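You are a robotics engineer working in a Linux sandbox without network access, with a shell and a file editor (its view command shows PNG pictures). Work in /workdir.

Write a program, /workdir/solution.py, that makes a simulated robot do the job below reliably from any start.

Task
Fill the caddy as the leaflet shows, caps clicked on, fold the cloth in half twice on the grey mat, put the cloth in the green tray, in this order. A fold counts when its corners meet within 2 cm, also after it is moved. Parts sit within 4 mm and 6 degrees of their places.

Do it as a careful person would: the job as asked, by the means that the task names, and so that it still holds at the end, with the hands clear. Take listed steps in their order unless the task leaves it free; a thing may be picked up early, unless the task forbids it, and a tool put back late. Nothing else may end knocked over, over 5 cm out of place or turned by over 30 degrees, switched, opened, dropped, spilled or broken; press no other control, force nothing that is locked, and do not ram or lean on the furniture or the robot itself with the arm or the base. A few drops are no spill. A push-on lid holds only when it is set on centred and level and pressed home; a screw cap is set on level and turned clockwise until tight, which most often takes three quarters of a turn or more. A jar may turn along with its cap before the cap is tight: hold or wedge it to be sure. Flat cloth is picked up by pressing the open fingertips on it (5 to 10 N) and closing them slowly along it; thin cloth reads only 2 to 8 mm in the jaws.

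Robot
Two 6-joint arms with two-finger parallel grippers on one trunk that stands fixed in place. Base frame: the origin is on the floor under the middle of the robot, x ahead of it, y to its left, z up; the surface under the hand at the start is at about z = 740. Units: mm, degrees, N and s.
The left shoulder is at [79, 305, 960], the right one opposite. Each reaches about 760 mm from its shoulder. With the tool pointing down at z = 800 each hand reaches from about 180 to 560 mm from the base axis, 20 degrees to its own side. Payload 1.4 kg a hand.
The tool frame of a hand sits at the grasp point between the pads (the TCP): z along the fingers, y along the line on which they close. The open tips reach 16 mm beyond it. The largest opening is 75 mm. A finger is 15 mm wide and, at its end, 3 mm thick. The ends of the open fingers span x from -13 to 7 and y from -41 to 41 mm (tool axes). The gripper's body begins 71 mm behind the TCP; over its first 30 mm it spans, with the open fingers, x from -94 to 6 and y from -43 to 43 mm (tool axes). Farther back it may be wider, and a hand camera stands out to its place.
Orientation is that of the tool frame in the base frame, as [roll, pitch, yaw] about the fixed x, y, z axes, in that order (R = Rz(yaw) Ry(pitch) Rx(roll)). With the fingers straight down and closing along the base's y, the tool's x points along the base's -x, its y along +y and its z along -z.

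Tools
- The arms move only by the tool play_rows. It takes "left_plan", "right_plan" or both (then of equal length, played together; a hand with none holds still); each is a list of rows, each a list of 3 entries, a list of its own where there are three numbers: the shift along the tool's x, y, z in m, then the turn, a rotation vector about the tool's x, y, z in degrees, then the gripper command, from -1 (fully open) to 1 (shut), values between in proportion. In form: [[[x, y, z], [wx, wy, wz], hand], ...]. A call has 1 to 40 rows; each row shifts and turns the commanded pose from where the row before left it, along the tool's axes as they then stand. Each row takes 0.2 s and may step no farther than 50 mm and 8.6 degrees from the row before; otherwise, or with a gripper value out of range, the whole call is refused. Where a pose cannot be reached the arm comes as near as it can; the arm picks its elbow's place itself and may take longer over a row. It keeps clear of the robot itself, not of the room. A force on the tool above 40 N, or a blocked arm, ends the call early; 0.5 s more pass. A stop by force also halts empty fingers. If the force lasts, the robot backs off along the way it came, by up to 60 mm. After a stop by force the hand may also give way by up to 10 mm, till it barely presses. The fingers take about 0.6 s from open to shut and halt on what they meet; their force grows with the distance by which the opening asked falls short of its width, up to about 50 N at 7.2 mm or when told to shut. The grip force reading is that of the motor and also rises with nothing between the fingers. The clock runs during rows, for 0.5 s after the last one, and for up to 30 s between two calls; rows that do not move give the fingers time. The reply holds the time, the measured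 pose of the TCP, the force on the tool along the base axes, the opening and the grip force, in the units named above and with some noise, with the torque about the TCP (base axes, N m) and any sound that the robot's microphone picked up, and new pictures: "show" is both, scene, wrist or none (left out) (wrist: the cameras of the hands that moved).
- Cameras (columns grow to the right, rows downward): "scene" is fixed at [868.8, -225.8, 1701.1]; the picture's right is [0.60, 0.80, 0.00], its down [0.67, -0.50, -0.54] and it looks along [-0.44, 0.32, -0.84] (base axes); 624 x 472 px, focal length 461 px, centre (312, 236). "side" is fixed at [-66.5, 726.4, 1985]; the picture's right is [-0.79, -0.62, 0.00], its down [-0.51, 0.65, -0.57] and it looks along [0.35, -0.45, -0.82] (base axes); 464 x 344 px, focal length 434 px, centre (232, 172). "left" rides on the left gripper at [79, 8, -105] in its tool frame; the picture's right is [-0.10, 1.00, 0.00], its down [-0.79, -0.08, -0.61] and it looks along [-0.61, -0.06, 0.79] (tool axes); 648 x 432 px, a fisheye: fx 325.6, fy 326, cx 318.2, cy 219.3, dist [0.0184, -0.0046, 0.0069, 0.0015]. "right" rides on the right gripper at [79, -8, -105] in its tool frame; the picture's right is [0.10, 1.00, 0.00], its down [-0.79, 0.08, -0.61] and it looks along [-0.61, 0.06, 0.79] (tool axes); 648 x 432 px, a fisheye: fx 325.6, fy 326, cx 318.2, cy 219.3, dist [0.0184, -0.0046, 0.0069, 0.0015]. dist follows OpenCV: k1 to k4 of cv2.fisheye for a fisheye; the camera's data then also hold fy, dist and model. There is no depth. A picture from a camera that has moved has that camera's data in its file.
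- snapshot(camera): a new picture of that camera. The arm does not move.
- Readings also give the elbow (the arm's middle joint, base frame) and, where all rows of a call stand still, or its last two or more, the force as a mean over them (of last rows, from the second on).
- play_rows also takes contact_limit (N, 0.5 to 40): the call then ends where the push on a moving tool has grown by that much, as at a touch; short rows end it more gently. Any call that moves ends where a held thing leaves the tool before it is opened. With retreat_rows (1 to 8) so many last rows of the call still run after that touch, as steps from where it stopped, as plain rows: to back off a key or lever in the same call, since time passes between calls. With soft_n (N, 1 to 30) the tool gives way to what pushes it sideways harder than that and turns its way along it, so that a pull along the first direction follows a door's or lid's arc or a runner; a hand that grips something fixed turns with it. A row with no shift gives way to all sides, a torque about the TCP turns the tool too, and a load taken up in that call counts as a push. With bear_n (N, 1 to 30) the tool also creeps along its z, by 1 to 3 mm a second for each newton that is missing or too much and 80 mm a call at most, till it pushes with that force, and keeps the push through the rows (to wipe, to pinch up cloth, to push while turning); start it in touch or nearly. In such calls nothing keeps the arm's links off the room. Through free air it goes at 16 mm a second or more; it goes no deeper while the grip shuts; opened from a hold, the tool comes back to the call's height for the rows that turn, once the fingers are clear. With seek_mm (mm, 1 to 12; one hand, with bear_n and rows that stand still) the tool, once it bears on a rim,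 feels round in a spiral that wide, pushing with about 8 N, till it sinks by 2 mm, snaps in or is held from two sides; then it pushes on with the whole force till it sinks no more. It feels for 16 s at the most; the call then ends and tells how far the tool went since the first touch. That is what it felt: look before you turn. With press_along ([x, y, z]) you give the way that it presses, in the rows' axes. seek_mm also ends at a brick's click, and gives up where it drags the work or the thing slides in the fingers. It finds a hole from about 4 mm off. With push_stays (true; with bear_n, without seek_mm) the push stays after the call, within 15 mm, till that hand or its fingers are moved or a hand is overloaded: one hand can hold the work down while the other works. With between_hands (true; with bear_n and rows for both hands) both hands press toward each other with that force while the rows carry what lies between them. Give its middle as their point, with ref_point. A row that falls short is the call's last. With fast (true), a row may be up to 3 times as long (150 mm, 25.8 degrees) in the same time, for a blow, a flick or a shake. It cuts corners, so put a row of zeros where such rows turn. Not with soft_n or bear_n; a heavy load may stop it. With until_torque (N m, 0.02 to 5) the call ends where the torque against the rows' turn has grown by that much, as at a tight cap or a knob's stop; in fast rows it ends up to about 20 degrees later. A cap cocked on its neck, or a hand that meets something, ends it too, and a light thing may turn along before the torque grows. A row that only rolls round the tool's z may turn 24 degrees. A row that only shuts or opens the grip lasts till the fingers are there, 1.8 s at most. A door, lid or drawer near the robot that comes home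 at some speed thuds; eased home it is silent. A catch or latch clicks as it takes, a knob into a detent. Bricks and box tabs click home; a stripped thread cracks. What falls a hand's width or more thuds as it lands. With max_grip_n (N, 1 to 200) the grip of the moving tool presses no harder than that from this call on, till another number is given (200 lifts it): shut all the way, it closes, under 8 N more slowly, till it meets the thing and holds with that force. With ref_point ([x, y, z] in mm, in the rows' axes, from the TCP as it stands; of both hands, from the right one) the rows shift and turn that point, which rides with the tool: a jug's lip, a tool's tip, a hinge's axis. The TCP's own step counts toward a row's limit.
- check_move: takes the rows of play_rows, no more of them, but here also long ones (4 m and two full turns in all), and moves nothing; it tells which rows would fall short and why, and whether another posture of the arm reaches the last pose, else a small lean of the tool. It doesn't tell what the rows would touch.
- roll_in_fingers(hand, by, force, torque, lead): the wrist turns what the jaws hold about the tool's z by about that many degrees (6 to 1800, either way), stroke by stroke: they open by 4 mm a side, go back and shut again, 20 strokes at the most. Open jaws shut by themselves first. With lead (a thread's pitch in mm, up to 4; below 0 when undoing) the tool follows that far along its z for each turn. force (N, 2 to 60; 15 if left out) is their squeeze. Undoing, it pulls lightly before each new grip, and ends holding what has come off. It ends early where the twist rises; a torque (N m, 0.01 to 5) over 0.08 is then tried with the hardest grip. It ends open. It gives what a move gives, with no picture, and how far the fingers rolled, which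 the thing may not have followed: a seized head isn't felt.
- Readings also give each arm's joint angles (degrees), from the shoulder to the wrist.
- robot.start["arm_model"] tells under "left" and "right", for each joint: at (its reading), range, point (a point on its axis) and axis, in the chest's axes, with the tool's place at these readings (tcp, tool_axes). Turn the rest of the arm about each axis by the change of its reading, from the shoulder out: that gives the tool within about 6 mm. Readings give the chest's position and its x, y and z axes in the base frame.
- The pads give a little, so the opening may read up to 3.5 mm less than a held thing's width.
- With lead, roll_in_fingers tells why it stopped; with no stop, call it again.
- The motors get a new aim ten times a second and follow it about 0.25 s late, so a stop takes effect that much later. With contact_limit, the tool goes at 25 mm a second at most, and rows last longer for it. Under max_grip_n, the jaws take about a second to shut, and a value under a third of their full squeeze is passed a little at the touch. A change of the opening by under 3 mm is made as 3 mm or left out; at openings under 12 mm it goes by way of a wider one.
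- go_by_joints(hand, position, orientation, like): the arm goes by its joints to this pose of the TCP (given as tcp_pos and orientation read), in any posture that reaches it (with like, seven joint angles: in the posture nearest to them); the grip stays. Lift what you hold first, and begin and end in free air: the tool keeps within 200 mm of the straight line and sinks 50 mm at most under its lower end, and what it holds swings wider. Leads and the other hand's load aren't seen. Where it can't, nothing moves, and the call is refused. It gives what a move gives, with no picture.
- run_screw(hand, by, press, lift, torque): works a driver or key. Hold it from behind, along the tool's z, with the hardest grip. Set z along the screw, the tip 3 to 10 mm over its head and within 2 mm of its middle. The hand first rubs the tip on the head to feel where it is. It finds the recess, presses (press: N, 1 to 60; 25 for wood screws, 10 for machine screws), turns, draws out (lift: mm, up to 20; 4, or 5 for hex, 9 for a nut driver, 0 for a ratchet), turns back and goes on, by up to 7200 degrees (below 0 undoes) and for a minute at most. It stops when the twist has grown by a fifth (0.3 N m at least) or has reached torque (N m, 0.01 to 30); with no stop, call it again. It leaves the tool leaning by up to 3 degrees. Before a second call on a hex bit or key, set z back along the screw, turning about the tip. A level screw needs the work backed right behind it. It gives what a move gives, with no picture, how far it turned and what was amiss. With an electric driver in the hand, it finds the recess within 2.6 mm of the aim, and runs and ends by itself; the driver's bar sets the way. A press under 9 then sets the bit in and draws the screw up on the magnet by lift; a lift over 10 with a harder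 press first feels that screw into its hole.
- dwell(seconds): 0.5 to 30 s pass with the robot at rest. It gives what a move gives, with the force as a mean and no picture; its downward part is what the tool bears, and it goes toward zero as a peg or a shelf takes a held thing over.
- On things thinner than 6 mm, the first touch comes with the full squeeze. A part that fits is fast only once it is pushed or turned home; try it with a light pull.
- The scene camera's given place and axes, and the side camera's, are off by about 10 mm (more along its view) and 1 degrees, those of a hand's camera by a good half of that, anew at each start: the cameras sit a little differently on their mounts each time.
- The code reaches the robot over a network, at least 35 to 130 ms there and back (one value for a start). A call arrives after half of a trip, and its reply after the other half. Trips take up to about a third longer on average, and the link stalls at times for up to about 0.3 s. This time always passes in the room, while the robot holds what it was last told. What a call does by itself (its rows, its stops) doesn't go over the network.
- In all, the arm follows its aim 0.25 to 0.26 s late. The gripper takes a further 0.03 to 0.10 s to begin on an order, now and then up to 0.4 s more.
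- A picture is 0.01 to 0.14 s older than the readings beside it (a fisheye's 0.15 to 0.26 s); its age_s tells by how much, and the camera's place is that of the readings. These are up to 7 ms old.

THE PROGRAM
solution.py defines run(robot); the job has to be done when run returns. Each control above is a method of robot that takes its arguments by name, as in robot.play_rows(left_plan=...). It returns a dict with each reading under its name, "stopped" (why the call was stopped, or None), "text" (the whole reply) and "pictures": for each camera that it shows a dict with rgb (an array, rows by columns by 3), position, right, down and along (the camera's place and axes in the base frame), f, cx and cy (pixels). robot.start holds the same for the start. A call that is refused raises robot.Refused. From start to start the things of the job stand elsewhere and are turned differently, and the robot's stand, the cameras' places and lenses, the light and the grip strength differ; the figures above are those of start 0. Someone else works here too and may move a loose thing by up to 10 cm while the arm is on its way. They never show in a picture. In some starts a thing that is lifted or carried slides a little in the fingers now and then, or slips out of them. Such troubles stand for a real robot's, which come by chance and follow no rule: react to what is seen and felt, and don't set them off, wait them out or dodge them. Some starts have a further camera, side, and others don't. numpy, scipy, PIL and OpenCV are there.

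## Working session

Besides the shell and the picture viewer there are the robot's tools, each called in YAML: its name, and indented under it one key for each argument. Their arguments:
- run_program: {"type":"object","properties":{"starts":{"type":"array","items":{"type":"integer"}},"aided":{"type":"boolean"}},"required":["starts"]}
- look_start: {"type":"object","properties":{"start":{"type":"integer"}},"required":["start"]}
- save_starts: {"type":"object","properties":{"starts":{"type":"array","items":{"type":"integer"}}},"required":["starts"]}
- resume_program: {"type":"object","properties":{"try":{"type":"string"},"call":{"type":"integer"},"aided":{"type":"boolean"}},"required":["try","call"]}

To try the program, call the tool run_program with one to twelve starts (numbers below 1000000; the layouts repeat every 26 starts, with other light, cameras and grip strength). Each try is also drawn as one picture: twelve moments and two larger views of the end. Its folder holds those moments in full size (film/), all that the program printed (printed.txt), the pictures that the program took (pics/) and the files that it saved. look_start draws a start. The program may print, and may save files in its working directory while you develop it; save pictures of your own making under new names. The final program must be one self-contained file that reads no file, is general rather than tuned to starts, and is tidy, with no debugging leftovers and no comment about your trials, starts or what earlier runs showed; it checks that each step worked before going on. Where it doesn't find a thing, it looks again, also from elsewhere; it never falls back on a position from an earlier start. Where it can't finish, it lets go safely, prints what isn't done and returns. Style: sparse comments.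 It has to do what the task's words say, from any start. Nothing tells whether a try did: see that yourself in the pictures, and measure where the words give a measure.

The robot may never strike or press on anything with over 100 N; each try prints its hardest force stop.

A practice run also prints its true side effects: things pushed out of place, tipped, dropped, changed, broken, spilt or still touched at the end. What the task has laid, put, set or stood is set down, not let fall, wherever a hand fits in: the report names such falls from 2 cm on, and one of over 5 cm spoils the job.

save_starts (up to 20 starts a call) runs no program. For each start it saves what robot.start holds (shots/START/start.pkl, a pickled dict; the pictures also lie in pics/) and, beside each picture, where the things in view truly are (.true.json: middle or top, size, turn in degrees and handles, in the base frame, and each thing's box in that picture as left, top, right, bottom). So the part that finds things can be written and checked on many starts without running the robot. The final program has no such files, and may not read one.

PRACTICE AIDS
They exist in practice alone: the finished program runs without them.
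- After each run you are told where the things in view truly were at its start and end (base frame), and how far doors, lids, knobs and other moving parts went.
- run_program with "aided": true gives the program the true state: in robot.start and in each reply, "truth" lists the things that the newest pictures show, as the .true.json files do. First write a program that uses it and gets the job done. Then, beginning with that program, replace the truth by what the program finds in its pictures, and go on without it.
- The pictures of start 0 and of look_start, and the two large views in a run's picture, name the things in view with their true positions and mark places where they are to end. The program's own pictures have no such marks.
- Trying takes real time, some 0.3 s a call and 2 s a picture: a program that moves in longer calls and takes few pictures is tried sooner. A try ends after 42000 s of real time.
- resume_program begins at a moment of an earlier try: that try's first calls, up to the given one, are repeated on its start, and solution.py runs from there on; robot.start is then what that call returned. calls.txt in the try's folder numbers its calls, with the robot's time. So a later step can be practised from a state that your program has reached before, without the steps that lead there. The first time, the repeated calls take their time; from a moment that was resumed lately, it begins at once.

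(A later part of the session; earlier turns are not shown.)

```bash
cd /workdir && cat dev/rec.py dev/dbg.py dev/go.py sm.sh off.py build.py
```

```text
import pickle, time, os, traceback, glob, io
np.set_printoptions(precision=1, suppress=True, linewidth=200)
class Rec:
    def __init__(self, robot, n0=0):
        self._r = robot; self.n = n0; self.start = robot.start; self.Refused = robot.Refused
        self._f = open('log.pkl', 'wb'); self._t = open('text.txt', 'w'); self.truth = {}; self.last = robot.start
        self._save('start', {}, robot.start)
    def _save(self, name, kw, r):
        r2 = dict(r)
        r2['pictures'] = {k: {**{a: b for a, b in v.items() if a != 'rgb'}, 'png': cv2.imencode('.png', v['rgb'])[1]} for k, v in r.get('pictures', {}).items()} if name == 'start' else list(r.get('pictures', {}))
        pickle.dump((self.n, name, kw, r2), self._f); self._f.flush()
        for t in r.get('truth') or []:
            o = self.truth.get(t['name']); self.truth[t['name']] = t; c = lambda t: np.array(t.get('centre') or t.get('top') or [0, 0, 0], float)
            if o and norm(c(t) - c(o)) > 7 and abs(c(t)[2] - c(o)[2]) < 2 and t['name'] != 'cloth' and c(t)[2] < 812: log('   JUMP', self.n, t['name'], c(o), c(t))
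        extra = [l for l in r.get('text', '').split('\n') if l and not l.startswith(('left_', 'right_', 'chest', 'clock', 'left joints', 'right joints'))]
        print(self.n, name, {k: (len(v) if k.endswith('plan') else v) for k, v in kw.items()}, r.get('clock'), r.get('stopped'), extra, file=self._t, flush=True)
    def __getattr__(self, name):
        f = getattr(self._r, name)
        def g(**kw):
            self.n += 1
            r = f(**kw); self._save(name, kw, r)
            if 'clock' in r and name != 'check_move': self.last = r
            return r
        return g
_out = []
def log(*a):
    if not _out: _out.append(open('out.txt', 'w'))
    print(*a, file=_out[0], flush=True)
def _png(b): return cv2.imdecode(b, 1)
def _blank(c): return c.__new__(c)
class _P(pickle.Pickler):
    def __init__(s, f):
        super().__init__(f); s.names = {id(v): k for k, v in globals().items() if isinstance(v, (type, Shape)) and k[0] != '_' or k in ('_png', '_blank')}
    def persistent_id(s, o):
        if isinstance(o, Rec): return 'robot'
        if isinstance(o, View) : o.__dict__.pop('colour', None); o.__dict__.pop('dullness', None); o.__dict__.pop('clear', None)
        return s.names.get(id(o))
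def dump(o, path):
    with open(path, 'wb') as f: _P(f).dump(o)
def undump(path, robot=None):
    class U(pickle.Unpickler):
        def persistent_load(s, k): return robot if k == 'robot' else globals()[k]
    return U(open(path, 'rb')).load()
def checkpoint(bench, tag=''):
    r = bench.robot
    dump(bench.__dict__, 'ck_%d_%s_%s.pkl' % (r.n, tag, r.last.get('clock'))); log('checkpoint', r.n, tag)
def restore(cls, robot):
    st = robot.start; best = None
    for f in sorted(glob.glob('/workdir/runs/' + open('/workdir/tmp/from').read().strip() + '*/ck_*.pkl')):
        if abs(float(f[:-4].split('_')[-1]) - st['clock']) > 15: continue
        d = undump(f, robot)
        miss = sum(np.abs(a.q - joints_of(st, a.side)).max() for a in d['arms']) + abs(float(f[:-4].split('_')[-1]) - st['clock']) - 9 * (os.path.exists('/workdir/tmp/from') and '/' + open('/workdir/tmp/from').read().strip() in f)
        if best is None or miss <= best[0]: best = miss, f, d
    b = cls.__new__(cls); b.__dict__.update(best[2]); robot.n = int(os.path.basename(best[1]).split('_')[1]); log('restored', best[1], best[0])
    return b
TRUE_NAME = {'caddy': 'marker caddy', 'eraser': 'board eraser', 'bottle': 'board spray bottle'}
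TRUE_MID = {id(CADDY): 23, id(ERASER): 15.5, id(BOTTLE): 58, id(MARKER): 64, id(CAP): 20, id(TRAY): 4}
def _true(self, thing):
    T = self.robot.truth; t = T.get(TRUE_NAME.get(thing.name, thing.name.replace(' cap', ' marker cap'))); m = T.get('grey mat')
    if t is None or m is None: return None
    return (self.mat * flat(m['top'][0], m['top'][1], MAT).inv()).carry(np.array([t.get('centre') or t['top']], float))[0], t
def _note(self, tag, thing, pose, score=0):
    t = _true(self, thing); c = (pose * Pose(TRUE_MID[id(thing.shape)] * UP)).p
    log('   ', tag, thing.name, '%.2f' % score, 'moved', c - (thing.pose * Pose(TRUE_MID[id(thing.shape)] * UP)).p, *(('err', c - t[0], 'tilt', t[1].get('tilt')) if t else ()))
def _crop(self, view, spot, tag):
    cv2.imwrite('c_%03d_%s.jpg' % (self.robot.n, tag), view.rgb[..., ::-1])
def _desc(self, st):
    q = st.arm.joints(st.tool); return '%s tilt %.0f q5 %.0f q6 %.0f' % (st.arm.side, np.degrees(np.arccos(-st.tool.R[2, 2])), q[4], q[5])
def _shot(self, tag, cam='scene'):
    r = self.robot.snapshot(camera=cam); cv2.imwrite('s_%03d_%s.png' % (self.robot.n, tag), r['pictures'][cam]['rgb'][..., ::-1])
Motion.note, Motion.crop, Motion.desc, Motion.shot, Motion.true = _note, _crop, _desc, _shot, _true
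Motion.mark = lambda self, tag: checkpoint(self, tag.replace(' ', '-'))
_look, _states = Motion.look, []
def _logged_look(self, arm):
    v = _look(self, arm)
    if not _states: _states.append(open('states.pkl', 'wb'))
    pickle.dump((self.robot.n, arm.side, [(a.q, a.opening, a.held and a.held.name, a.hold and (a.hold.p, a.hold.R)) for a in self.arms],
                 {t.name: (t.pose.p, t.pose.R, t.base and t.base.name) for t in self.things if t.pose}, self.robot.truth.get('cloth')), _states[0]); _states[0].flush()
    return v
Motion.look = _logged_look
def run(robot):
    robot = Rec(robot); t0 = time.time()
    try:
        if robot.start['clock'] > 1: b = restore(Filler, robot); b.__dict__.setdefault('snaps', 0)
        else: b = Filler(robot); b.calibrate(); checkpoint(b, 'cal')
        if not b.things: b.furnish()
        b.fill(); b.park(b.left); b.park(b.right); checkpoint(b, 'filled')
    except Exception: print(traceback.format_exc()[-500:]); log(traceback.format_exc())
    print('calls', robot.n, 'real %.0f' % (time.time() - t0))
#!/bin/bash
# sm.sh RUN : short summary of the logs of a run
for d in runs/$1_start*; do echo "== $d"; grep -a "STUCK\|JUMP\|BRING\|^stand\|Error\|^[a-z ]* [2-9] [0-9]*$" $d/out.txt | cut -c1-${2:-110} | head -${3:-12}; echo "snap at: $(grep -a 'press.* 1$' $d/out.txt | awk '{print $2}' | tr '\n' ' ') last: $(grep -a ^checkpoint $d/out.txt | tail -1)"; done
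from lib import *
import pickle,glob,sys,time
from mont import mont
import camlib
np.set_printoptions(precision=2,suppress=True,linewidth=170)
def load(f):
    f=open(f,'rb');L=[]
    while True:
        try:L.append(pickle.load(f))
        except EOFError:return L
def start_of(d):
    st=load(d+'/log.pkl')[0][3]
    for p in st['pictures'].values(): p['rgb']=cv2.imdecode(p['png'],1)
    return st
def survey(d,side,sel=slice(None)):
    arm=Arm(side,start_of(d));V=[]
    for s,q,o,rgb in pickle.load(open(d+'/survey.pkl','rb'))[0]:
        if s==side: arm.q,arm.opening=q,o;V.append(View(arm,rgb))
    return arm,V[sel]
def cal(s,side='left'): return pickle.load(open(f'tmp/cal_{s}_{side}.pkl','rb'))
def to_world(mat,T):
    m=T['grey mat']['top'];return mat*flat(m[0],m[1],MAT).inv()
def bench(run,tag='cal',cls=None):
    f=sorted(glob.glob(f'/workdir/runs/{run}/ck_*_{tag}_*.pkl'),key=lambda f:int(f.split('ck_')[1].split('_')[0]))[-1]
    cls=cls or globals().get('Job') or Survey
    b=cls.__new__(cls);b.__dict__.update(undump(f));return b
def ortho(views,x0,x1,y0,y1,step,z=742):
    g=Map(x0,x1,y0,y1,step);L=g.layers(views,z)
    im=np.stack([consensus(L[...,k]) for k in (2,1,0)],-1)
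    return np.ascontiguousarray(np.uint8(np.clip(im[::-1,::-1]*220,0,255))),lambda p:(int((y1-p[1])/step),int((x1-p[0])/step))
def replay(run,b,call):
    """puts the bench in its state at a look of a run; returns the view"""
    d=f'/workdir/runs/{run}';L=[(n,r) for n,name,kw,r in load(d+'/log.pkl') if name!='start' and r['pictures']]
    side=[c for n,r in L if n==call for c in r['pictures']][0];k=[n for n,r in L if side in r['pictures']].index(call)
    f=sorted(glob.glob(f'{d}/pics/*_{side}.png'),key=lambda f:int(f.split('/')[-1].split('_')[0]));f=f[len(f)-sum(side in r['pictures'] for n,r in L)+k]
    arm=getattr(b,side);arm.read(dict(L)[call])
    if glob.glob(d+'/states.pkl'):
        n,_,A,T,b.true_cloth=[s for s in load(d+'/states.pkl') if s[0]==call][0];by={t.name:t for t in b.things}
        for a,(q,o,held,hold) in zip(b.arms,A): a.q,a.opening,a.held,a.hold=q,o,by.get(held),hold and Pose(*hold)
        for name,(p,R,base) in T.items(): by[name].pose,by[name].base=Pose(p,R),by.get(base)
    return View(arm,cv2.imread(f)[...,::-1].copy())
import sys,glob
parts=[open(f).read().strip('\n') for f in sorted(glob.glob('/workdir/src/[a-z]_*.py'))]
def join(parts): return '\n\n\n'.join(parts)+'\n'
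open('/workdir/lib.py','w').write(join(parts+[open('/workdir/dev/rec.py').read()]))
if len(sys.argv)>1 and sys.argv[1]=='final': open('/workdir/solution.py','w').write(''.join(l for l in join(parts).splitlines(True) if not l.rstrip().endswith('# dev')))
elif len(sys.argv)>1: open('/workdir/solution.py','w').write(join(parts+[open('/workdir/dev/'+f+'.py').read() for f in ['rec']+sys.argv[1:]]))
```

```bash
cd /workdir && grep -a "lowered" runs/04[78]_start*/out.txt | awk -F: '{print $2}' | tr -s ' ' | tr '\n' ';' | cut -c1-1800; echo; grep -a "press" runs/048_start2/out.txt | head -14; cat t26.py; cat t25.py | head -40
```

```text
 lowered [1.8 1.3 2.1]; lowered [-0.3 1.3 1.1]; lowered [-7.1 0.5 1.5]; lowered [3.6 1.8 1. ]; lowered [5.2 1. 4.2]; lowered [ 2.5 -2.9 0.6]; lowered [ 2. -2.1 0.7]; lowered [-1.2 -0.8 -0.7]; lowered [ 0.7 1.7 -0. ]; lowered [ 0.1 -0.5 1.4]; lowered [ 0.3 1.4 -0.3]; lowered [ 1.2 -0.7 -0.7]; lowered [2.9 0.4 0.1]; lowered [ 0.6 -4.1 5.1]; lowered [2.2 0.6 1. ]; lowered [3.1 0.7 1.2]; lowered [3.2 0.4 1.5]; lowered [ 2.7 -0.6 0.8]; lowered [2.7 0.9 2.8];

   press 5 [598.4 245.3 843.5] [ 5.1 -3.2  4.2] 0
   press 8 [597.6 244.8 842.1] [ 6.5 -5.1  7.5] 0
   press 11 [596.4 245.6 840.8] [ 2.8 -2.1 12.3] 0
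   press 14 [596.5 244.9 839.1] [ 6.2 -2.7 14. ] 1
   press 5 [571.1 279.3 844.6] [ 0.5 -0.8  4.6] 0
   press 8 [570.6 279.  843.3] [-1.9  1.8  7. ] 0
   press 11 [569.7 279.  841.2] [-1.9  1.  11.6] 1
   press 5 [537.2 306.7 843.7] [0.4 0.9 6.8] 0
   press 8 [536.9 308.7 842.8] [-1.5 -0.9  9.7] 0
   press 11 [535.8 308.6 841.3] [ 0.8  0.  11.5] 0
   press 14 [535.1 309.3 839.4] [-0.7 -0.6 15.1] 1
   press 5 [506.  336.6 844.1] [ 0.3 -0.6  6.2] 0
   press 8 [506.  337.4 843.6] [1.6 1.2 6.1] 0
   press 11 [505.4 337.7 842.9] [ 0.1 -0.2 10.6] 0
from t3 import *
import lib
# cap end appearance in all calibration + job views that see an end
ims=[];run='048_start2';b=bench(run,'cal',Filler);b.furnish()
S=load(f'runs/{run}/states.pkl');ends=[int(f.split('c_')[1][:3]) for f in sorted(glob.glob(f'runs/{run}/c_*_end.jpg'))];print(ends)
for s in S:
    n=s[0]
    if not any(0<=n-e<=12 for e in ends): continue
    v=replay(run,b,n);a=b.left
    P=min(([v.tool*a.hold] if a.held else [c.pose for c in b.caps if not c.base]),key=lambda P:norm(v.pixels(P.p)-[318,260]))
    u=v.pixels((P*Pose(20*UP)).p).astype(int);im=cv2.copyMakeBorder(v.rgb[...,::-1],100,100,100,100,0)[u[1]+45:u[1]+155,u[0]+45:u[0]+155]
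    im=cv2.resize(im,(220,220));cv2.putText(im,str(n),(3,15),0,.5,(0,255,255));ims.append(im)
ims+=[0*ims[0]]*(-len(ims)%7);cv2.imwrite('tmp/a.png',np.vstack([np.hstack(ims[k:k+7]) for k in range(0,len(ims),7)]))
from t3 import *
import lib
NM={'eraser':'board eraser','bottle':'board spray bottle'};D=[]
for run in ('048_start0','048_start2','048_start4','048_start5'):
    s=int(run.split('start')[1]);b=bench(run,'cal',Filler);b.furnish();W=to_world(b.mat,camlib.truth(s));TR={n:{t['name']:t for t in r.get('truth') or []} for n,_,_,r in load(f'runs/{run}/log.pkl')};last=None
    for n,side,A,T,_ in load(f'runs/{run}/states.pkl'):
        held=A[0][2];k=k+1 if held and held==last else 0;last=held
        if not held or k>3: continue
        v=replay(run,b,n);a=b.left;t=TR[n].get(NM.get(held,held.replace(' cap',' marker cap')))
        if k==0: nominal=a.hold
        if t: D.append((held,v,nominal,a.held.shape,b.alike(a.held),v.tool.inv().carry(W.carry(np.array([t['centre']],float)))[0],t['tilt']))
for name,bloom,spread in (('nominal',0,0),('old',1e-3,[3,.7,3,1,6,1]),('bloom',.5,[3,.7,3,1,6,1]),('tight',.5,[2,.7,1,.7,1.5,.7]),('tight2',.8,[2,.7,.7,.5,1,.5])):
    lib.BLOOM=bloom;E={}
    for held,v,h,shape,alike,c,tilt in D:
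        sc=1
        if spread: h,sc=fit(shape,h,[v],spread,(12,6,3,2),held=True,about=PAD,alike=alike)
        E.setdefault(held.split()[-1],[]).append([*((h*Pose(MID[id(shape)]*UP)).p-c),np.degrees(np.arccos((v.tool*h).R[2,2]))-tilt,sc])
    for k,e in E.items(): e=np.array(e);print(name.ljust(8),k.ljust(7),len(e),e.mean(0).round(1),e.std(0).round(1),'min score %.2f'%e[:,4].min())
```

```bash
cd /workdir && cat > t27.py <<'E'
from t3 import *
import lib
R=[]
def meas(cap,view):
    eye = cap.pose.inv().carry(view.pose.p[None])[0]
    end = CAP_LENGTH * (eye[2] > CAP_LENGTH / 2)
    level = lambda points: sample(view.colour, view.pixels(cap.pose.carry(np.array(points, float)))).max(1)
    disc=level(np.concatenate([circle(0,0,end,r,8) for r in (1.5,3.5,5.5)]));ring=level(circle(0,0,end,9.))
    d=eye-[0,0,end]
    return np.percentile(disc,15)/np.median(ring),abs(unit(d)[2]),norm(d),end
for run in ('048_start0','048_start2','048_start4','048_start5','011_start1','011_start18','011_start6','011_start3'):
    b=bench(run,'cal',Filler);b.furnish()
    V=[(v,None) for v in b.views[b.left]]
    for cap in b.caps:
        if not cap.pose: continue
        for v,_ in V:
            if not v.sees(cap.middle()[None])[0]: continue
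            if not b.refit(cap,v,least=.6): continue
            r,c,d,end=meas(cap,v)
            if .5<c and d<370 and not hidden(cap.pose.carry(np.array([[0,0,end]])),v.pose.p,b.scenery([cap]),3)[0]:
                u=v.pixels((cap.pose*Pose(end*UP)).p).astype(int);im=cv2.copyMakeBorder(v.rgb[...,::-1],100,100,100,100,0)[u[1]+76:u[1]+124,u[0]+76:u[0]+124]
                R.append((r,c,d,cv2.resize(im,(96,96))))
R.sort(key=lambda r:r[0]);print(np.array([r[0] for r in R]).round(2))
ims=[]
for r,c,d,im in R:
    if .2<r<.9: cv2.putText(im,'%.2f'%r,(3,12),0,.4,(0,255,255));ims.append(im)
ims+=[0*ims[0]]*(-len(ims)%12);cv2.imwrite('tmp/a.png',np.vstack([np.hstack(ims[k:k+12]) for k in range(0,len(ims),12)]))
E
sed -i 's/^from t3 import \*/from t3 import *\nMotion.note=lambda *a:None/' t27.py; python3 build.py; python3 t27.py
```

```text
[0.01 0.01 0.12 0.12 0.13 0.13 0.15 0.18 0.18 0.19 0.2  0.2  0.22 0.24 0.25 0.26 0.26 0.28 0.28 0.32 0.37 0.44 0.47 0.48 0.48 0.52 0.55 0.57 0.57 0.65 0.66 0.66 0.7
 0.73 0.73 0.74 0.75 0.87]/workdir/t27.py:11: RuntimeWarning: invalid value encountered in scalar divide
  return np.percentile(disc,15)/np.median(ring),abs(unit(d)[2]),norm(d),end
```

View /workdir/tmp/a.png

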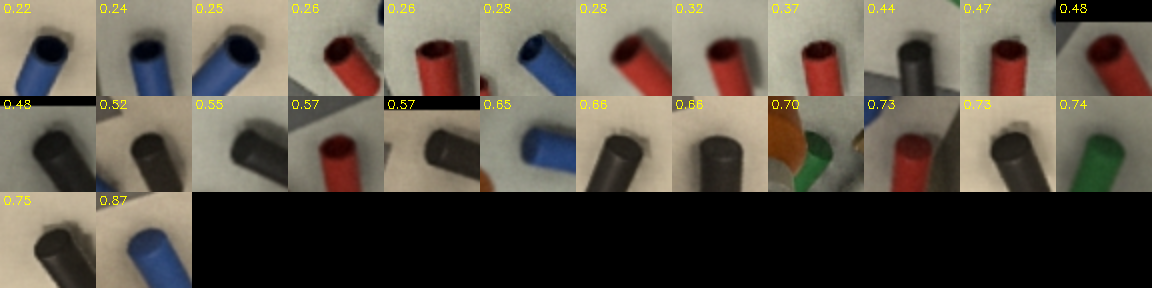

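```bash
cd /workdir && python3 - <<'E'
s=open('t27.py').read()
s=s.replace("ring=level(circle(0,0,end,9.))","ring=level([[*(10 * unit(eye[:2])), z] for z in (8,14, 20, 26,32)])").replace(".2<r<.9",".15<r<.9")
s=s.replace("        if not cap.pose: continue\n","        if not cap.pose: continue\n").replace("    V=[(v,None) for v in b.views[b.left]]","    V=[(v,None) for v in b.views[b.left]]")
s=s.replace("R.sort(","""for run in ('048_start0','048_start2','048_start4','048_start5','047_start3'):
    b=bench(run if run[2]=='8' else '011_start3','cal',Filler);b.furnish()
    for f in sorted(glob.glob(f'runs/{run}/c_*_end.jpg')):
        n=int(f.split('c_')[1][:3])
        try: v=replay(run,b,n)
        except Exception: continue
        cap=min([c for c in b.caps if not c.base],key=lambda c:norm(v.pixels(c.middle())-[318,260]));b.refit(cap,v)
        r,c,d,end=meas(cap,v);print(run,n,cap.name,'%.2f %.2f %.0f'%(r,c,d))
        u=v.pixels((cap.pose*Pose(end*UP)).p).astype(int);im=cv2.copyMakeBorder(v.rgb[...,::-1],100,100,100,100,0)[u[1]+76:u[1]+124,u[0]+76:u[0]+124]
        R.append((r,c,d,cv2.resize(im,(96,96))))
R=[r for r in R if np.isfinite(r[0])];R.sort(""")
open('t27.py','w').write(s)
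E
python3 t27.py 2>&1 | tail -20
```

```text
048_start2 266 black cap 1.02 0.69 162
048_start2 299 red cap 0.36 0.67 175
048_start2 335 red cap 0.35 0.70 172
048_start2 427 red cap 0.86 0.71 156
048_start2 456 green cap 0.03 0.63 180
047_start3 247 red cap 0.25 0.15 221
047_start3 279 blue cap 0.03 0.70 167
047_start3 310 black cap 1.00 0.22 201
047_start3 402 blue cap 0.96 0.66 205
047_start3 407 blue cap 0.88 0.71 177
047_start3 582 blue cap 1.14 0.14 192
[0.01 0.02 0.03 0.03 0.04 0.05 0.06 0.06 0.07 0.08 0.08 0.1  0.1  0.11 0.14 0.14 0.15 0.16 0.16 0.18 0.19 0.2  0.21 0.22 0.25 0.29 0.34 0.35 0.36 0.42 0.45 0.47 0.48
 0.57 0.58 0.58 0.6  0.65 0.66 0.78 0.8  0.86 0.88 0.9  0.96 0.96 1.   1.02 1.14]
```

View /workdir/tmp/a.png

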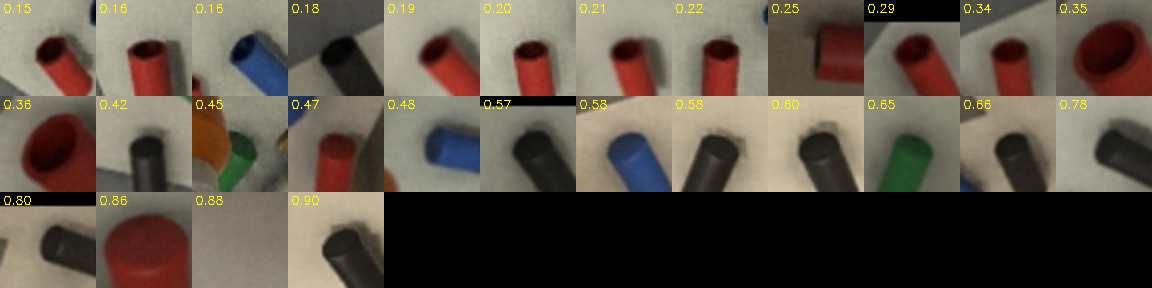

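```bash
cd /workdir && python3 - <<'E'
import re
def sub(f,a,b):
    s=open(f).read();assert s.count(a)==1,(f,a,s.count(a));open(f,'w').write(s.replace(a,b))
def block(f,start,end,new):
    s=open(f).read();i=s.index(start);j=s.index(end,i) if end else len(s);open(f,'w').write(s[:i]+new+s[j:])
H='src/j_hands.py'
sub(H,"ON_TABLE, IN_HAND, IN_CADDY = [6, 6, 1, .4, .4, 6], [3, .7, 3, 1, 6, 1], [1.5, 1.5, 1.5, 1.5, 1.5, 1]",
"ON_TABLE, IN_CADDY = [6, 6, 1, .4, .4, 6], [1.5, 1.5, 1.5, 1.5, 1.5, 1]\nGRIPPED, SLID = [1.5, .7, .6, .5, .8, .5], [4, .7, 2, 1, 5, 1]")
sub(H,"        for arm in arms or self.arms:\n","        for farthest, arm in product((1.7, 2.4), arms or self.arms):\n")
sub(H,"draw(.85, 1.7)","draw(farthest / 2, farthest)")
sub('src/a_kin.py',"from itertools import combinations","from itertools import combinations, product")
block(H,"    def face_cap(","    def relax(",'''    def facing(self, cap, view):
        """Above zero where the cap's pose starts at its open end, which looks dark."""
        eye = cap.pose.inv().carry(view.pose.p[None])[0]
        end = CAP_LENGTH * (eye[2] > CAP_LENGTH / 2)
        level = lambda points: sample(view.colour, view.pixels(cap.pose.carry(np.array(points, float)))).max(1) + .005
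        centre = np.percentile(level(np.concatenate([circle(0, 0, end, radius, 8) for radius in (1.5, 3.5, 5.5)])), 15)
        ring, side = np.median(level(circle(0, 0, end, 8.8))), np.median(level([[*(10 * unit(eye[:2])), z] for z in range(8, 33, 6)]))
        log('   cap end %.2f ring %.2f side %.2f' % (centre, ring, side)); self.crop(view, cap.middle(), 'end')  # dev
        plain = np.clip(abs(unit(eye - end * UP)[2]) * 4 - 1, 0, 1)
        return plain * np.clip(np.log(centre / np.sqrt(ring * side) / .53), -.7, .7) * (1 if end else -1)

    def face_cap(self, cap, view):
        views, vote = [view], self.facing(cap, view)
        while abs(vote) < .3 and len(views) < 3:
            views.append(self.inspect(cap, views))
            vote += self.facing(cap, views[-1]) if self.refit(cap, views[-1]) else 0
        if vote < 0:
            cap.pose = cap.pose * END_FOR_END

''')
sub(H,"TIPPED = 12.\n","TIPPED = 12.\nEND_FOR_END = Pose(CAP_LENGTH * UP, rot(1, 180))\n")
sub(H,"arm.held, arm.hold, thing.base = thing, stance.hold, None","arm.held, arm.hold, arm.grasp, thing.base = thing, stance.hold, stance.hold, None")
sub('src/c_arm.py',"self.held = self.hold = None","self.held = self.hold = self.grasp = None")
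block(H,"        def measure(start):","    def let_go(",'''        def measure(start, spread):
            hold, score = fit(thing.shape, start, [view], spread, (8, 5, 3, 2), held=True, about=PAD, alike=self.alike(thing))
            return hold, score, score - norm((hold * arm.grasp.inv() * Pose(PAD)).p - PAD) / 80 - norm(turn_of(hold.R @ arm.grasp.R.T)) / 100

        hold, score, _ = measure(arm.grasp, GRIPPED)
        if 0 <= score < .65:
            length = arm.grasp.R[:, 0 if thing.shape is ERASER else 2]
            tries = [Pose(PAD, rot(1, swing)) * arm.grasp.shifted(slide * length - PAD) for swing in (0, -12, 12, -25, 25) for slide in (0, -7, 7, -14, 14)]
            slid, better, _ = max((measure(start, SLID) for start in tries), key=lambda found: found[2])
            log('   slid? %.2f -> %.2f' % (score, better))  # dev
            if better > max(score + .15, .6):
                arm.grasp, hold, score = slid, slid, better
        log('   hold %.2f' % score, (hold * arm.grasp.inv() * Pose(PAD)).p - PAD, turn_of(hold.R @ arm.grasp.R.T), arm.opening)  # dev
        if score > .4:
            arm.hold = hold

''')
block(H,"    def slant(","    def leaving(",'''    def slant(self, arm, entry):
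        """The side to which a round thing can best be tipped over its hole, so that one edge of it dips in."""
        sides = rot(2, np.arange(0, 360, 30))[..., 0]
        tools = Pose(entry.p, turn(TIPPED * np.cross(UP, sides)) @ entry.R) * arm.hold.inv()
        q = np.array([arm.joints(tools.shifted(shift)) for shift in (14 * UP - 4 * sides, 3 * sides - 10 * UP)])
        room = gap(self.surroundings(arm, []), arm.balls(np.nan_to_num(q), arm.opening), 12.).min(0)
        return sides[np.argmax(np.minimum(room, 2 * slack(q).min(0)) - 12 * tools.R[:, 2, 2] + self.chance.uniform(0, 1, len(sides)))]

    def entry(self, arm, seat, goal):
        """The pose from which the held thing is felt into its seat, and the side on which it then touches the wall."""
        shape, side, R = arm.held.shape, 0 * UP, goal.R
        if shape in (MARKER, BOTTLE):
            side = self.slant(arm, goal.shifted(seat.depth * UP))
            R = turn(TIPPED * np.cross(UP, side)) @ R
        if shape is ERASER:
            side = -seat.frame().R[:, 1]
        pose = Pose(goal.p - 3.3 * side, R)
        return pose.shifted((seat.mouth() + 4.5 - shape.bottom(pose)) * UP), side

''')
block(H,"    def set_down(","    def put(",'''    def set_down(self, arm, seat):
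        """Puts the held thing on the table."""
        thing = arm.held
        self.check_hold(arm, self.look(arm))
        raised = (Seat(None, list(seat.poses().shifted(height * UP)), 0, seat.costs) for height in (0, 4, 9, 15))
        stance = next(filter(None, (self.leaving(arm, seat) for seat in raised)), None)
        if not stance:
            raise Stuck(f'the {thing.name} cannot be put down as it is held')
        goal = stance.tool * arm.hold
        self.travel(arm, arm.joints(stance.tool.shifted(28 * UP)))
        self.settle(arm, goal.p + 24 * UP, arm.hold.p, 2, 2)
        self.lower(arm, goal, 2)
        self.relax(arm)
        self.let_go(arm, stance.way, stance.opening + 1)
        thing.pose = goal.shifted((TABLE - thing.shape.bottom(goal)) * UP)

    def enter(self, arm, seat, side, goal):
        """Feels the held thing into its seat; tells whether it went in."""
        shifts = [-8 * UP, 7 * side - 3 * UP, -5 * UP] if side.any() else [-14 * UP]
        across = np.cross(UP, side) if side.any() else arm.tool().R[:, 1]
        for k, shift in enumerate(shifts + [6 * across - UP, -12 * across - UP, 6 * across - 2 * UP]):
            self.push(arm, shift, arm.hold.p)
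            now = arm.tool() * arm.hold
            log('   dip', now.p - goal.p, '%.1f' % (seat.mouth() - arm.held.shape.bottom(now)))  # dev
            if k >= len(shifts) - 1 and arm.held.shape.bottom(now) < seat.mouth() - 5.5:
                break
        else:
            return False
        if side.any():
            self.glide(arm, Pose([*(now.p - 1.5 * side)[:2], max(now.p[2] - 4, goal.p[2])], goal.R) * arm.hold.inv(), 5, False)
        self.lower(arm, goal)
        return (arm.tool() * arm.hold).p[2] < goal.p[2] + 8

    def insert(self, arm, seat):
        """Brings the held thing into a seat in the caddy and lets go of it there."""
        thing, base, sure, stance, misses = arm.held, seat.base, False, None, 0
        for _ in range(6):
            stance = self.leaving(arm, seat) or sure and stance
            if not stance or misses > 1 + (thing.shape is not CAP):
                break
            goal = stance.tool * stance.hold
            entry, side = self.entry(arm, seat, goal)
            place, entry = base.pose.inv() * goal, base.pose.inv() * entry
            hover = lambda: arm.joints((base.pose * entry).shifted(5 * UP) * arm.hold.inv())
            if not sure:
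                view = self.gaze([*goal.p[:2], seat.mouth()], 170., [base], arms=[arm], near=hover())
                self.crop(view, base.middle(), 'base')  # dev
                self.check_hold(arm, view)
                if not self.refit(base, view):
                    self.find(self.caddy)
                    continue
            if slack(hover()) < 0:
                continue
            self.travel(arm, hover())
            sure = self.align(arm, base, entry, .8)
            if sure and self.enter(arm, seat, side, base.pose * place):
                self.crop(self.look(arm), goal.p, 'seated')  # dev
                thing.fast = thing.shape is not CAP or self.press(arm)
                self.relax(arm)
                self.let_go(arm, stance.way, stance.opening + 1)
                thing.pose, thing.base = base.pose * seat.places[0], base
                return
            misses += sure
            self.relax(arm)
            self.lift(arm, seat.mouth() + 10)
        raise Stuck(f'the {thing.name} does not go in')

    def lift(self, arm, level):
        """Lifts the held thing straight up till it clears a level."""
        height = level - arm.held.shape.bottom(arm.tool() * arm.hold)
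        if height > 1:
            self.nudge(arm, height * UP, arm.hold.p, int(height / 7) + 1)

''')
block(H,"    def press(","    def push(",'''    def press(self, arm):
        """Presses the held cap home, ever harder; tells whether it snapped."""
        snaps = self.snaps
        with suppress(Halted):
            self.grip([arm], 0, 1, max_grip_n=200)
            for force in range(6, 34, 3):
                self.play({arm: np.linspace(arm.order, self.bearing_on(arm, -force * UP, arm.hold.p), 4)[1:]})
                log('   press', force, (arm.tool() * arm.hold).p, arm.force, self.snaps - snaps)  # dev
                if self.snaps > snaps:
                    break
        return self.snaps > snaps

''')
sub('src/f_things.py',"    def outline(self, eye):","""    def bottom(self, pose):
        return min(solid.at(pose).bottom() for solid in self.solids)

    def outline(self, eye):""")
sub('src/b_shapes.py',"    def distance(self, points):","""    def bottom(self):
        x, y, z = np.abs(self.pose.R[2]) * self.half
        return self.pose.p[2] - z - (np.hypot(x, y) if self.round else x + y)

    def distance(self, points):""")
sub('src/b_shapes.py',"    def inv(self):","""    def __iter__(self):
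        return (self[k] for k in range(len(self[...].p)))

    def inv(self):""")
sub('src/i_plan.py',"        return self.frame() * self.places\n","        return self.frame() * self.places\n\n    def mouth(self):\n        return self.poses().p[0, 2] + self.depth\n")
sub('src/i_plan.py',"[poses[k] for k in range(36)]","list(poses)")
# filled caddy
F='src/f_things.py'
block(F,"    off = lambda x, y: np.hypot(wrap(x + 22, 44), y)","\n\ndef boards(",'''    hole = lambda ink: lambda x, y: share(np.hypot(x - HOLES[ink][0], y) < 8) / 4
    block = lambda x, y: share(patch(x, y, -88, 88, 18) & (np.hypot(wrap(x + 22, 44), y) > 12))
    light = 1.4 * consensus(grid.layers(views, TABLE + 46).min(-1))
    terms = [(evidence(TABLE + 96, ink) - 1 if ink in filled else -light, 80, hole(ink)) for ink in INKS]
    rows = best(terms + [(light, 95, block)], np.arange(0, 360 if filled else 180, 2), 12)
    return [flat(x, y, TABLE, yaw + flip) * Pose([0, -30, 0]) for x, y, yaw in rows for flip in (0, 180)]
''')
sub(F,"def guesses(thing, views, grid, count=3):\n    \"\"\"Likely poses of a thing that rests on the table, from its colours as seen from above.\"\"\"","def guesses(thing, views, grid, filled, count=3):\n    \"\"\"Likely poses of a thing that rests on the table, from its colours as seen from above; filled names the caddy's markers.\"\"\"")
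S='src/h_survey.py'
sub(S,"guesses(thing, views, grid):","guesses(thing, views, grid, [marker.colour for marker in self.markers if marker.base]):")
K='src/k_caddy.py'
block(K,"    def seated(","    def place(",'''    def sits(self, thing, view):
        """Tells whether a picture shows a thing in its seat."""
        seat = self.seat(thing).poses()[0]
        seat = seat * flat(0, 0, 0, 180 * (thing.pose.R[:, 0] @ seat.R[:, 0] < 0))
        pose, score = fit(thing.shape, seat, [view], [3, 3, 3, 3, 3, 3], (10, 6, 3, 2), self.blockers(thing, view), about=thing.middle())
        miss, tilt = (pose * Pose(thing.shape.middle)).p - (seat * Pose(thing.shape.middle)).p, np.degrees(norm(pose.R[:2, 2]))
        self.note('seated? %s tilt %.1f' % (miss, tilt), thing, pose, score)  # dev
        return score > .45 and norm(miss) < 4.5 and tilt < 4.5 and (thing.fast or miss[2] < 0)

    def seated(self, thing):
        views = []
        for _ in range(3):
            views.append(self.gaze(thing.middle(), 190., [thing], UP, unlike=views))
            self.crop(views[-1], thing.middle(), 'check')  # dev
            if not self.refit(self.caddy, views[-1], least=.4, hidden_counts=True):
                self.find(self.caddy)
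            elif self.sits(thing, views[-1]):
                return True
        return False

''')
sub(K,"""                if thing.base and self.seated(thing):
                    return
                self.spot(thing)
""","""                if thing.base and self.seated(thing):
                    return
                if any(arm.held for arm in self.arms):
                    raise Stuck('a hand is not free')
                self.spot(thing)
""")
sub(K,"""            self.mark(thing.name)  # dev""","""            self.mark(thing.name)  # dev
        view = self.gaze(self.caddy.middle() + 40 * UP, 230., [self.caddy], UP)
        self.crop(view, self.caddy.middle(), 'all')  # dev
        self.refit(self.caddy, view, least=.4)
        for thing in self.caps + [self.eraser, self.bottle]:
            if not self.sits(thing, view):
                self.place(thing)""")
sub('src/i_plan.py',"INKS.index(thing.colour)], [Pose(CAP_SEAT * UP)], MARKER_LENGTH - CAP_SEAT)","INKS.index(thing.colour)], [Pose(CAP_SEAT * UP)], MARKER_LENGTH - CAP_SEAT)")
E
python3 build.py dbg go && cat > t28.py <<'E'
from t3 import *
Motion.note=lambda *a:None
run='048_start2';b=bench(run,'green-cap',Filler)
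S=[s[0] for s in load(f'runs/{run}/states.pkl')]
ch=[int(f.split('c_')[1][:3]) for f in sorted(glob.glob(f'runs/{run}/c_*_check.jpg'))];print(ch)
for calls in (ch[:1],ch[1:2],ch[2:3],ch[3:4],ch[2:5],ch[4:7],ch[-3:]):
    V=[replay(run,b,n) for n in calls];P=b.caddy.pose;t0=time.time();base=[t.base for t in b.things]
    ok=b.locate(b.caddy,V);print(calls,sum(bool(m.base) for m in b.markers),ok,(P.inv()*b.caddy.pose).p,'%.1f'%bearing((P.inv()*b.caddy.pose).R[:,0]),'%.1fs'%(time.time()-t0))
E
python3 t28.py
```

```text
[124, 173, 217, 264, 295, 333, 453, 491]
[124] 1 False [0. 0. 0.] -0.0 11.2s
[173] 2 True [0.31 0.86 0.45] 0.0 7.0s
[217] 3 False [0. 0. 0.] -0.0 9.1s
[264] 4 False [0. 0. 0.] -0.0 11.0s
[217, 264, 295] 4 True [-0.59  0.4  -0.88] -0.2 10.3s
[295, 333, 453] 4 False [0. 0. 0.] -0.0 9.6s
[333, 453, 491] 4 False [0. 0. 0.] -0.0 6.9s
```

```bash
cd /workdir && cat > t28.py <<'E'
from t3 import *
Motion.note=lambda *a:None
run='048_start2';b=bench(run,'green-cap',Filler)
for calls in ([124],[217],[264],[295,333,453],[333,453,491]):
    V=[replay(run,b,n) for n in calls];P=b.caddy.pose;x,y,_=b.mat.p
    G=guesses(b.caddy,V,Map(x - 290, x + 310, y - 150, y + 590, 2),[m.colour for m in b.markers if m.base])
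    others=b.scenery([o for o in b.things if b.caddy in (o,o.base,o.base and o.base.base)])
    print(calls,'true fit %.2f %.2f'%(fit(CADDY,P,V,[10,10,3,1,1,10],others=others)[1],fit(CADDY,P,V,[10,10,3,1,1,10],others=b.scenery([b.caddy]))[1]),[((P.inv()*g).p[:2].round(),round(bearing((P.inv()*g).R[:,0]))) for g in G[::2]])
E
python3 t28.py; python3 show.py 3 0.7 - runs/048_start2/c_{124,264,491}_check.jpg
```

```text
[124] true fit 0.79 0.87 [(array([-141.,   30.]), -156), (array([-0.,  1.]), 2), (array([-129.,   34.]), -154)]
[217] true fit 0.68 0.96 [(array([-8., 57.]), -90), (array([-7., 43.]), -88), (array([ 6., 65.]), -118)]
[264] true fit 0.62 0.81 [(array([83., 94.]), -134), (array([8., 2.]), 2), (array([73., 87.]), -136)]
[295, 333, 453] true fit 0.53 0.78 [(array([0., 2.]), 0), (array([ -0., -10.]), 2), (array([-125.,   74.]), 168)]
[333, 453, 491] true fit 0.55 0.81 [(array([0., 0.]), 0), (array([-10.,  -8.]), -2), (array([ 4., 14.]), 10)]
```

View /workdir/tmp/a.png

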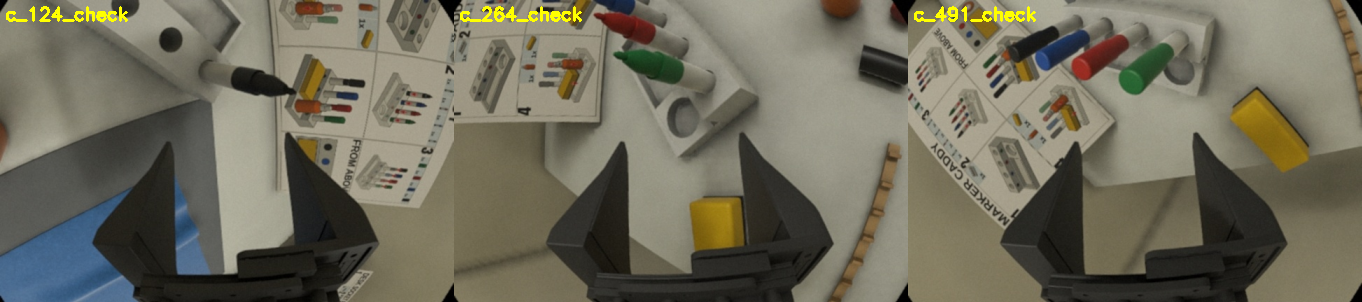

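```bash
cd /workdir && python3 - <<'E'
def sub(f,a,b):
    s=open(f).read();assert s.count(a)==1,(f,a,s.count(a));open(f,'w').write(s.replace(a,b))
S='src/h_survey.py'
sub(S,"""        best, others = (None, .55), self.scenery([other for other in self.things if thing in (other, other.base, other.base and other.base.base)])
""","""        contents = [other for other in self.things if thing in (other.base, other.base and other.base.base)]
        best, others = (None, .55), self.scenery([thing] + contents)
""")
sub(S,"""            found = fit(thing.shape, guess, near[:6], [10, 10, 3, 1, 1, 10], others=others, about=middle)
""","""            riders = [solid.at(guess * thing.pose.inv()) for other in contents for solid in other.solids()]
            found = fit(thing.shape, guess, near[:6], [10, 10, 3, 1, 1, 10], others=others + riders, about=middle)
""")
E
cat > tmp/ed.py <<'E'
def sub(f,a,b):
    f='/workdir/'+f;s=open(f).read();assert s.count(a)==1,(f,a,s.count(a));open(f,'w').write(s.replace(a,b))
def block(f,start,end,new):
    f='/workdir/'+f;s=open(f).read();i=s.index(start);j=s.index(end,i) if end else len(s);open(f,'w').write(s[:i]+new+s[j:])
E
cp tmp/ed.py ed.py; python3 build.py dbg go && python3 -c "import solution" && cat mock.py | head -40
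```

```text
# mock.py RUN CALL : smoke-tests solution.py on a kinematic stand-in (pictures are stale)
import sys,os,pickle,json,shutil,importlib.util,numpy as np,camlib
from off import load,start_of,inverse,slack,pose_of,turn,Rotation,SHOULDER
run,call=sys.argv[1],int(sys.argv[2]);s=int(run.split('start')[1])
st0=camlib.start(s);last=[r for n,name,kw,r in load(f'runs/{run}/log.pkl') if n<=call and 'left_tcp_pos' in r][-1];T=list(camlib.truth(s).values())
class Mock:
    class Refused(Exception):pass
    def __init__(m): m.s=dict(last);m.s['pictures']=st0['pictures'];m.start=dict(m.s);m.n=0
    def snapshot(m,camera): return dict(pictures=st0['pictures'],truth=T,text='')
    def check_move(m,**k): return dict(text='every row is in reach',stopped=None)
    def play_rows(m,left_plan=None,right_plan=None,**k):
        for side,plan in(('left',left_plan),('right',right_plan)):
            if plan is None: continue
            assert 1<=len(plan)<=40;p,R=pose_of(m.s,side)
            for d,w,g in plan:
                assert np.linalg.norm(d)<=.05 and np.linalg.norm(w)<=8.6 and abs(g)<=1,(d,w,g)
                p=p+R@d*1000;R=R@turn(w)
            q=inverse(side,p,R);z=-1 if side=='left' else 1
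            m.s.update({side+'_tcp_pos':p.tolist(),side+'_orientation':Rotation.from_matrix(R).as_euler('xyz',degrees=True).tolist(),side+'_grip_width':max(2,(1-g)*37.5),side+'_joint angles':[z*q[0],q[1],0,q[2],q[3],90-z*q[4],z*q[5]]})
        m.s['clock']+=1;return dict(m.s,stopped=None,text='',truth=T)
v=open('tmp/variant').read();os.makedirs('tmp/mock',exist_ok=True);os.chdir('tmp/mock')
import runpy;runpy.run_path('/workdir/solution.py')['run'](Mock());open('/workdir/tmp/variant','w').write(v);print(open('out.txt').read()[-int(sys.argv[3]) if len(sys.argv)>3 else -300:])
```

run_program:
  starts: [0,2,4,5]
  aided: true

```text
start 0: the program ran to its end; ended at 797 s after 406 calls; force stops 0; side effects: none; picture: runs/049_start0/film.png
truly, at the start (base frame, mm): marker caddy middle [598.0, 318.0, 764.0], turned 62.0 degrees; black marker middle [373.0, 447.0, 755.0], turned -90.0 degrees; blue marker middle [373.0, 535.0, 755.0], turned -90.0 degrees; red marker middle [373.0, 405.0, 755.0], turned -90.0 degrees; green marker middle [373.0, 491.0, 755.0], turned -90.0 degrees; board eraser middle [590.0, 507.0, 755.0], turned 161.0 degrees; board spray bottle middle [312.0, 299.0, 798.0], turned 27.0 degrees; black marker cap middle [473.0, 379.0, 750.0], turned 96.0 degrees; blue marker cap middle [448.0, 322.0, 750.0], turned 25.0 degrees; red marker cap middle [458.0, 271.0, 750.0], turned -10.0 degrees; green marker cap middle [359.0, 366.0, 750.0], turned -173.0 degrees; cloth middle [445.0, 37.0, 744.0], its own corners [[273.0, 169.0, 741.0], [312.0, -134.0, 743.0], [617.0, -90.0, 743.0], [580.0, 196.0, 743.0]], 99% lying open; grey mat top [484.0, 45.0, 742.0], turned -90.0 degrees; tray top [589.0, -276.0, 744.0], turned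 -92.0 degrees
truly, at the end (base frame, mm): marker caddy middle [598.0, 318.0, 764.0], turned 62.0 degrees; black marker middle [540.0, 275.0, 812.0], turned -42.0 degrees; blue marker middle [561.0, 314.0, 811.0], turned -44.0 degrees; red marker middle [583.0, 352.0, 811.0], turned -136.0 degrees; green marker middle [603.0, 391.0, 810.0], turned -119.0 degrees; board eraser middle [602.0, 284.0, 763.0], turned -118.0 degrees; board spray bottle middle [645.0, 361.0, 805.0], turned 163.0 degrees; black marker cap middle [540.0, 275.0, 866.0], turned 131.0 degrees; blue marker cap middle [561.0, 315.0, 865.0], turned 153.0 degrees; red marker cap middle [583.0, 353.0, 865.0], turned 94.0 degrees; green marker cap middle [603.0, 391.0, 865.0], turned 127.0 degrees; cloth middle [445.0, 37.0, 744.0], its own corners [[273.0, 169.0, 741.0], [312.0, -134.0, 743.0], [617.0, -90.0, 743.0], [580.0, 196.0, 743.0]], 99% lying open; grey mat top [484.0, 45.0, 742.0], turned -90.0 degrees; tray top [589.0, -276.0, 744.0], turned -92.0 degrees
calls 406 real 1046

start 2: the program ran to its end; ended at 1084 s after 562 calls; force stops 0; side effects: none; picture: runs/049_start2/film.png
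truly, at the start (base frame, mm): marker caddy middle [621.0, 293.0, 763.0], turned 115.0 degrees; black marker middle [373.0, 397.0, 755.0], turned -90.0 degrees; blue marker middle [373.0, 485.0, 755.0], turned -90.0 degrees; red marker middle [373.0, 355.0, 755.0], turned -90.0 degrees; green marker middle [373.0, 441.0, 755.0], turned -90.0 degrees; board eraser middle [516.0, 470.0, 755.0], turned 110.0 degrees; board spray bottle middle [448.0, 219.0, 798.0], turned 57.0 degrees; black marker cap middle [411.0, 278.0, 750.0], turned 159.0 degrees; blue marker cap middle [315.0, 304.0, 750.0], turned 10.0 degrees; red marker cap middle [389.0, 217.0, 750.0], turned 65.0 degrees; green marker cap middle [287.0, 60.0, 751.0], turned -91.0 degrees; cloth middle [471.0, -35.0, 744.0], its own corners [[303.0, 101.0, 743.0], [333.0, -202.0, 743.0], [639.0, -167.0, 743.0], [611.0, 120.0, 743.0]], 99% lying open; grey mat top [484.0, -5.0, 742.0], turned -90.0 degrees; tray top [602.0, -321.0, 744.0], turned -103.0 degrees
truly, at the end (base frame, mm): marker caddy middle [562.0, 295.0, 763.0], turned 113.0 degrees; black marker middle [560.0, 223.0, 810.0], turned -42.0 degrees; blue marker middle [542.0, 263.0, 810.0], turned -112.0 degrees; red marker middle [525.0, 303.0, 810.0], turned 159.0 degrees; green marker middle [507.0, 344.0, 810.0], turned -123.0 degrees; board eraser middle [591.0, 280.0, 761.0], turned -66.0 degrees; board spray bottle middle [555.0, 358.0, 804.0], turned 82.0 degrees; black marker cap middle [560.0, 223.0, 864.0], turned -106.0 degrees; blue marker cap middle [542.0, 263.0, 864.0], turned 169.0 degrees; red marker cap middle [525.0, 303.0, 864.0], turned -144.0 degrees; green marker cap middle [507.0, 344.0, 864.0], turned 121.0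 degrees; cloth middle [471.0, -35.0, 744.0], its own corners [[304.0, 102.0, 743.0], [333.0, -202.0, 743.0], [639.0, -167.0, 743.0], [611.0, 120.0, 743.0]], 99% lying open; grey mat top [484.0, -5.0, 742.0], turned -90.0 degrees; tray top [602.0, -321.0, 744.0], turned -103.0 degrees
calls 562 real 1448

start 4: the program ran to its end; ended at 891 s after 423 calls; force stops 0; side effects: none; picture: runs/049_start4/film.png
truly, at the start (base frame, mm): marker caddy middle [601.0, 348.0, 763.0], turned 131.0 degrees; black marker middle [373.0, 447.0, 755.0], turned -90.0 degrees; blue marker middle [373.0, 535.0, 755.0], turned -90.0 degrees; red marker middle [373.0, 405.0, 755.0], turned -90.0 degrees; green marker middle [373.0, 491.0, 755.0], turned -90.0 degrees; board eraser middle [580.0, 525.0, 755.0], turned 60.0 degrees; board spray bottle middle [388.0, 284.0, 798.0], turned -156.0 degrees; black marker cap middle [320.0, 331.0, 750.0], turned -85.0 degrees; blue marker cap middle [431.0, 357.0, 750.0], turned -128.0 degrees; red marker cap middle [476.0, 251.0, 751.0], turned 85.0 degrees; green marker cap middle [487.0, 554.0, 750.0], turned 136.0 degrees; cloth middle [511.0, 55.0, 744.0], its own corners [[341.0, 189.0, 743.0], [376.0, -115.0, 743.0], [681.0, -74.0, 743.0], [648.0, 213.0, 743.0]], 99% lying open; grey mat top [484.0, 45.0, 742.0], turned -90.0 degrees; tray top [662.0, -274.0, 744.0], turned -88.0 degrees
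truly, at the end (base frame, mm): marker caddy middle [602.0, 348.0, 763.0], turned 131.0 degrees; black marker middle [622.0, 278.0, 810.0], turned -55.0 degrees; blue marker middle [593.0, 311.0, 810.0], turned -36.0 degrees; red marker middle [565.0, 345.0, 810.0], turned -133.0 degrees; green marker middle [535.0, 378.0, 810.0], turned -127.0 degrees; board eraser middle [634.0, 341.0, 761.0], turned -49.0 degrees; board spray bottle middle [575.0, 407.0, 804.0], turned -130.0 degrees; black marker cap middle [622.0, 278.0, 864.0], turned 179.0 degrees; blue marker cap middle [593.0, 311.0, 864.0], turned -121.0 degrees; red marker cap middle [565.0, 345.0, 864.0], turned -117.0 degrees; green marker cap middle [535.0, 378.0, 864.0], turned -135.0 degrees; cloth middle [511.0, 55.0, 744.0], its own corners [[341.0, 189.0, 743.0], [376.0, -115.0, 743.0], [681.0, -74.0, 743.0], [648.0, 213.0, 743.0]], 99% lying open; grey mat top [484.0, 45.0, 742.0], turned -90.0 degrees; tray top [662.0, -274.0, 744.0], turned -88.0 degrees
calls 423 real 1144

start 5: the program ran to its end; ended at 897 s after 476 calls; force stops 0; side effects: none; picture: runs/049_start5/film.png
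truly, at the start (base frame, mm): marker caddy middle [531.0, 163.0, 764.0], turned -99.0 degrees; black marker middle [323.0, 297.0, 755.0], turned -90.0 degrees; blue marker middle [323.0, 385.0, 755.0], turned -90.0 degrees; red marker middle [323.0, 255.0, 755.0], turned -90.0 degrees; green marker middle [323.0, 341.0, 755.0], turned -90.0 degrees; board eraser middle [517.0, 336.0, 755.0], turned -20.0 degrees; board spray bottle middle [419.0, 202.0, 798.0], turned -156.0 degrees; black marker cap middle [343.0, 101.0, 751.0], turned 99.0 degrees; blue marker cap middle [231.0, 158.0, 750.0], turned -84.0 degrees; red marker cap middle [426.0, 338.0, 750.0], turned -93.0 degrees; green marker cap middle [353.0, 176.0, 750.0], turned -27.0 degrees; cloth middle [416.0, -91.0, 744.0], its own corners [[245.0, 42.0, 743.0], [282.0, -262.0, 743.0], [587.0, -219.0, 743.0], [552.0, 67.0, 746.0]], 99% lying open; grey mat top [434.0, -105.0, 742.0], turned -90.0 degrees; tray top [625.0, -400.0, 744.0], turned -85.0 degrees
truly, at the end (base frame, mm): marker caddy middle [531.0, 163.0, 764.0], turned -99.0 degrees; black marker middle [572.0, 224.0, 810.0], turned -108.0 degrees; blue marker middle [565.0, 180.0, 811.0], turned -137.0 degrees; red marker middle [556.0, 136.0, 811.0], turned -74.0 degrees; green marker middle [551.0, 93.0, 812.0], turned -65.0 degrees; board eraser middle [516.0, 192.0, 762.0], turned 80.0 degrees; board spray bottle middle [500.0, 108.0, 806.0], turned 130.0 degrees; black marker cap middle [572.0, 225.0, 865.0], turned 102.0 degrees; blue marker cap middle [565.0, 181.0, 865.0], turned 153.0 degrees; red marker cap middle [556.0, 137.0, 866.0], turned -161.0 degrees; green marker cap middle [551.0, 94.0, 866.0], turned -171.0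 degrees; cloth middle [416.0, -91.0, 744.0], its own corners [[245.0, 42.0, 743.0], [282.0, -262.0, 743.0], [587.0, -219.0, 743.0], [552.0, 67.0, 745.0]], 99% lying open; grey mat top [434.0, -105.0, 742.0], turned -90.0 degrees; tray top [625.0, -400.0, 744.0], turned -85.0 degrees
calls 476 real 1254
```

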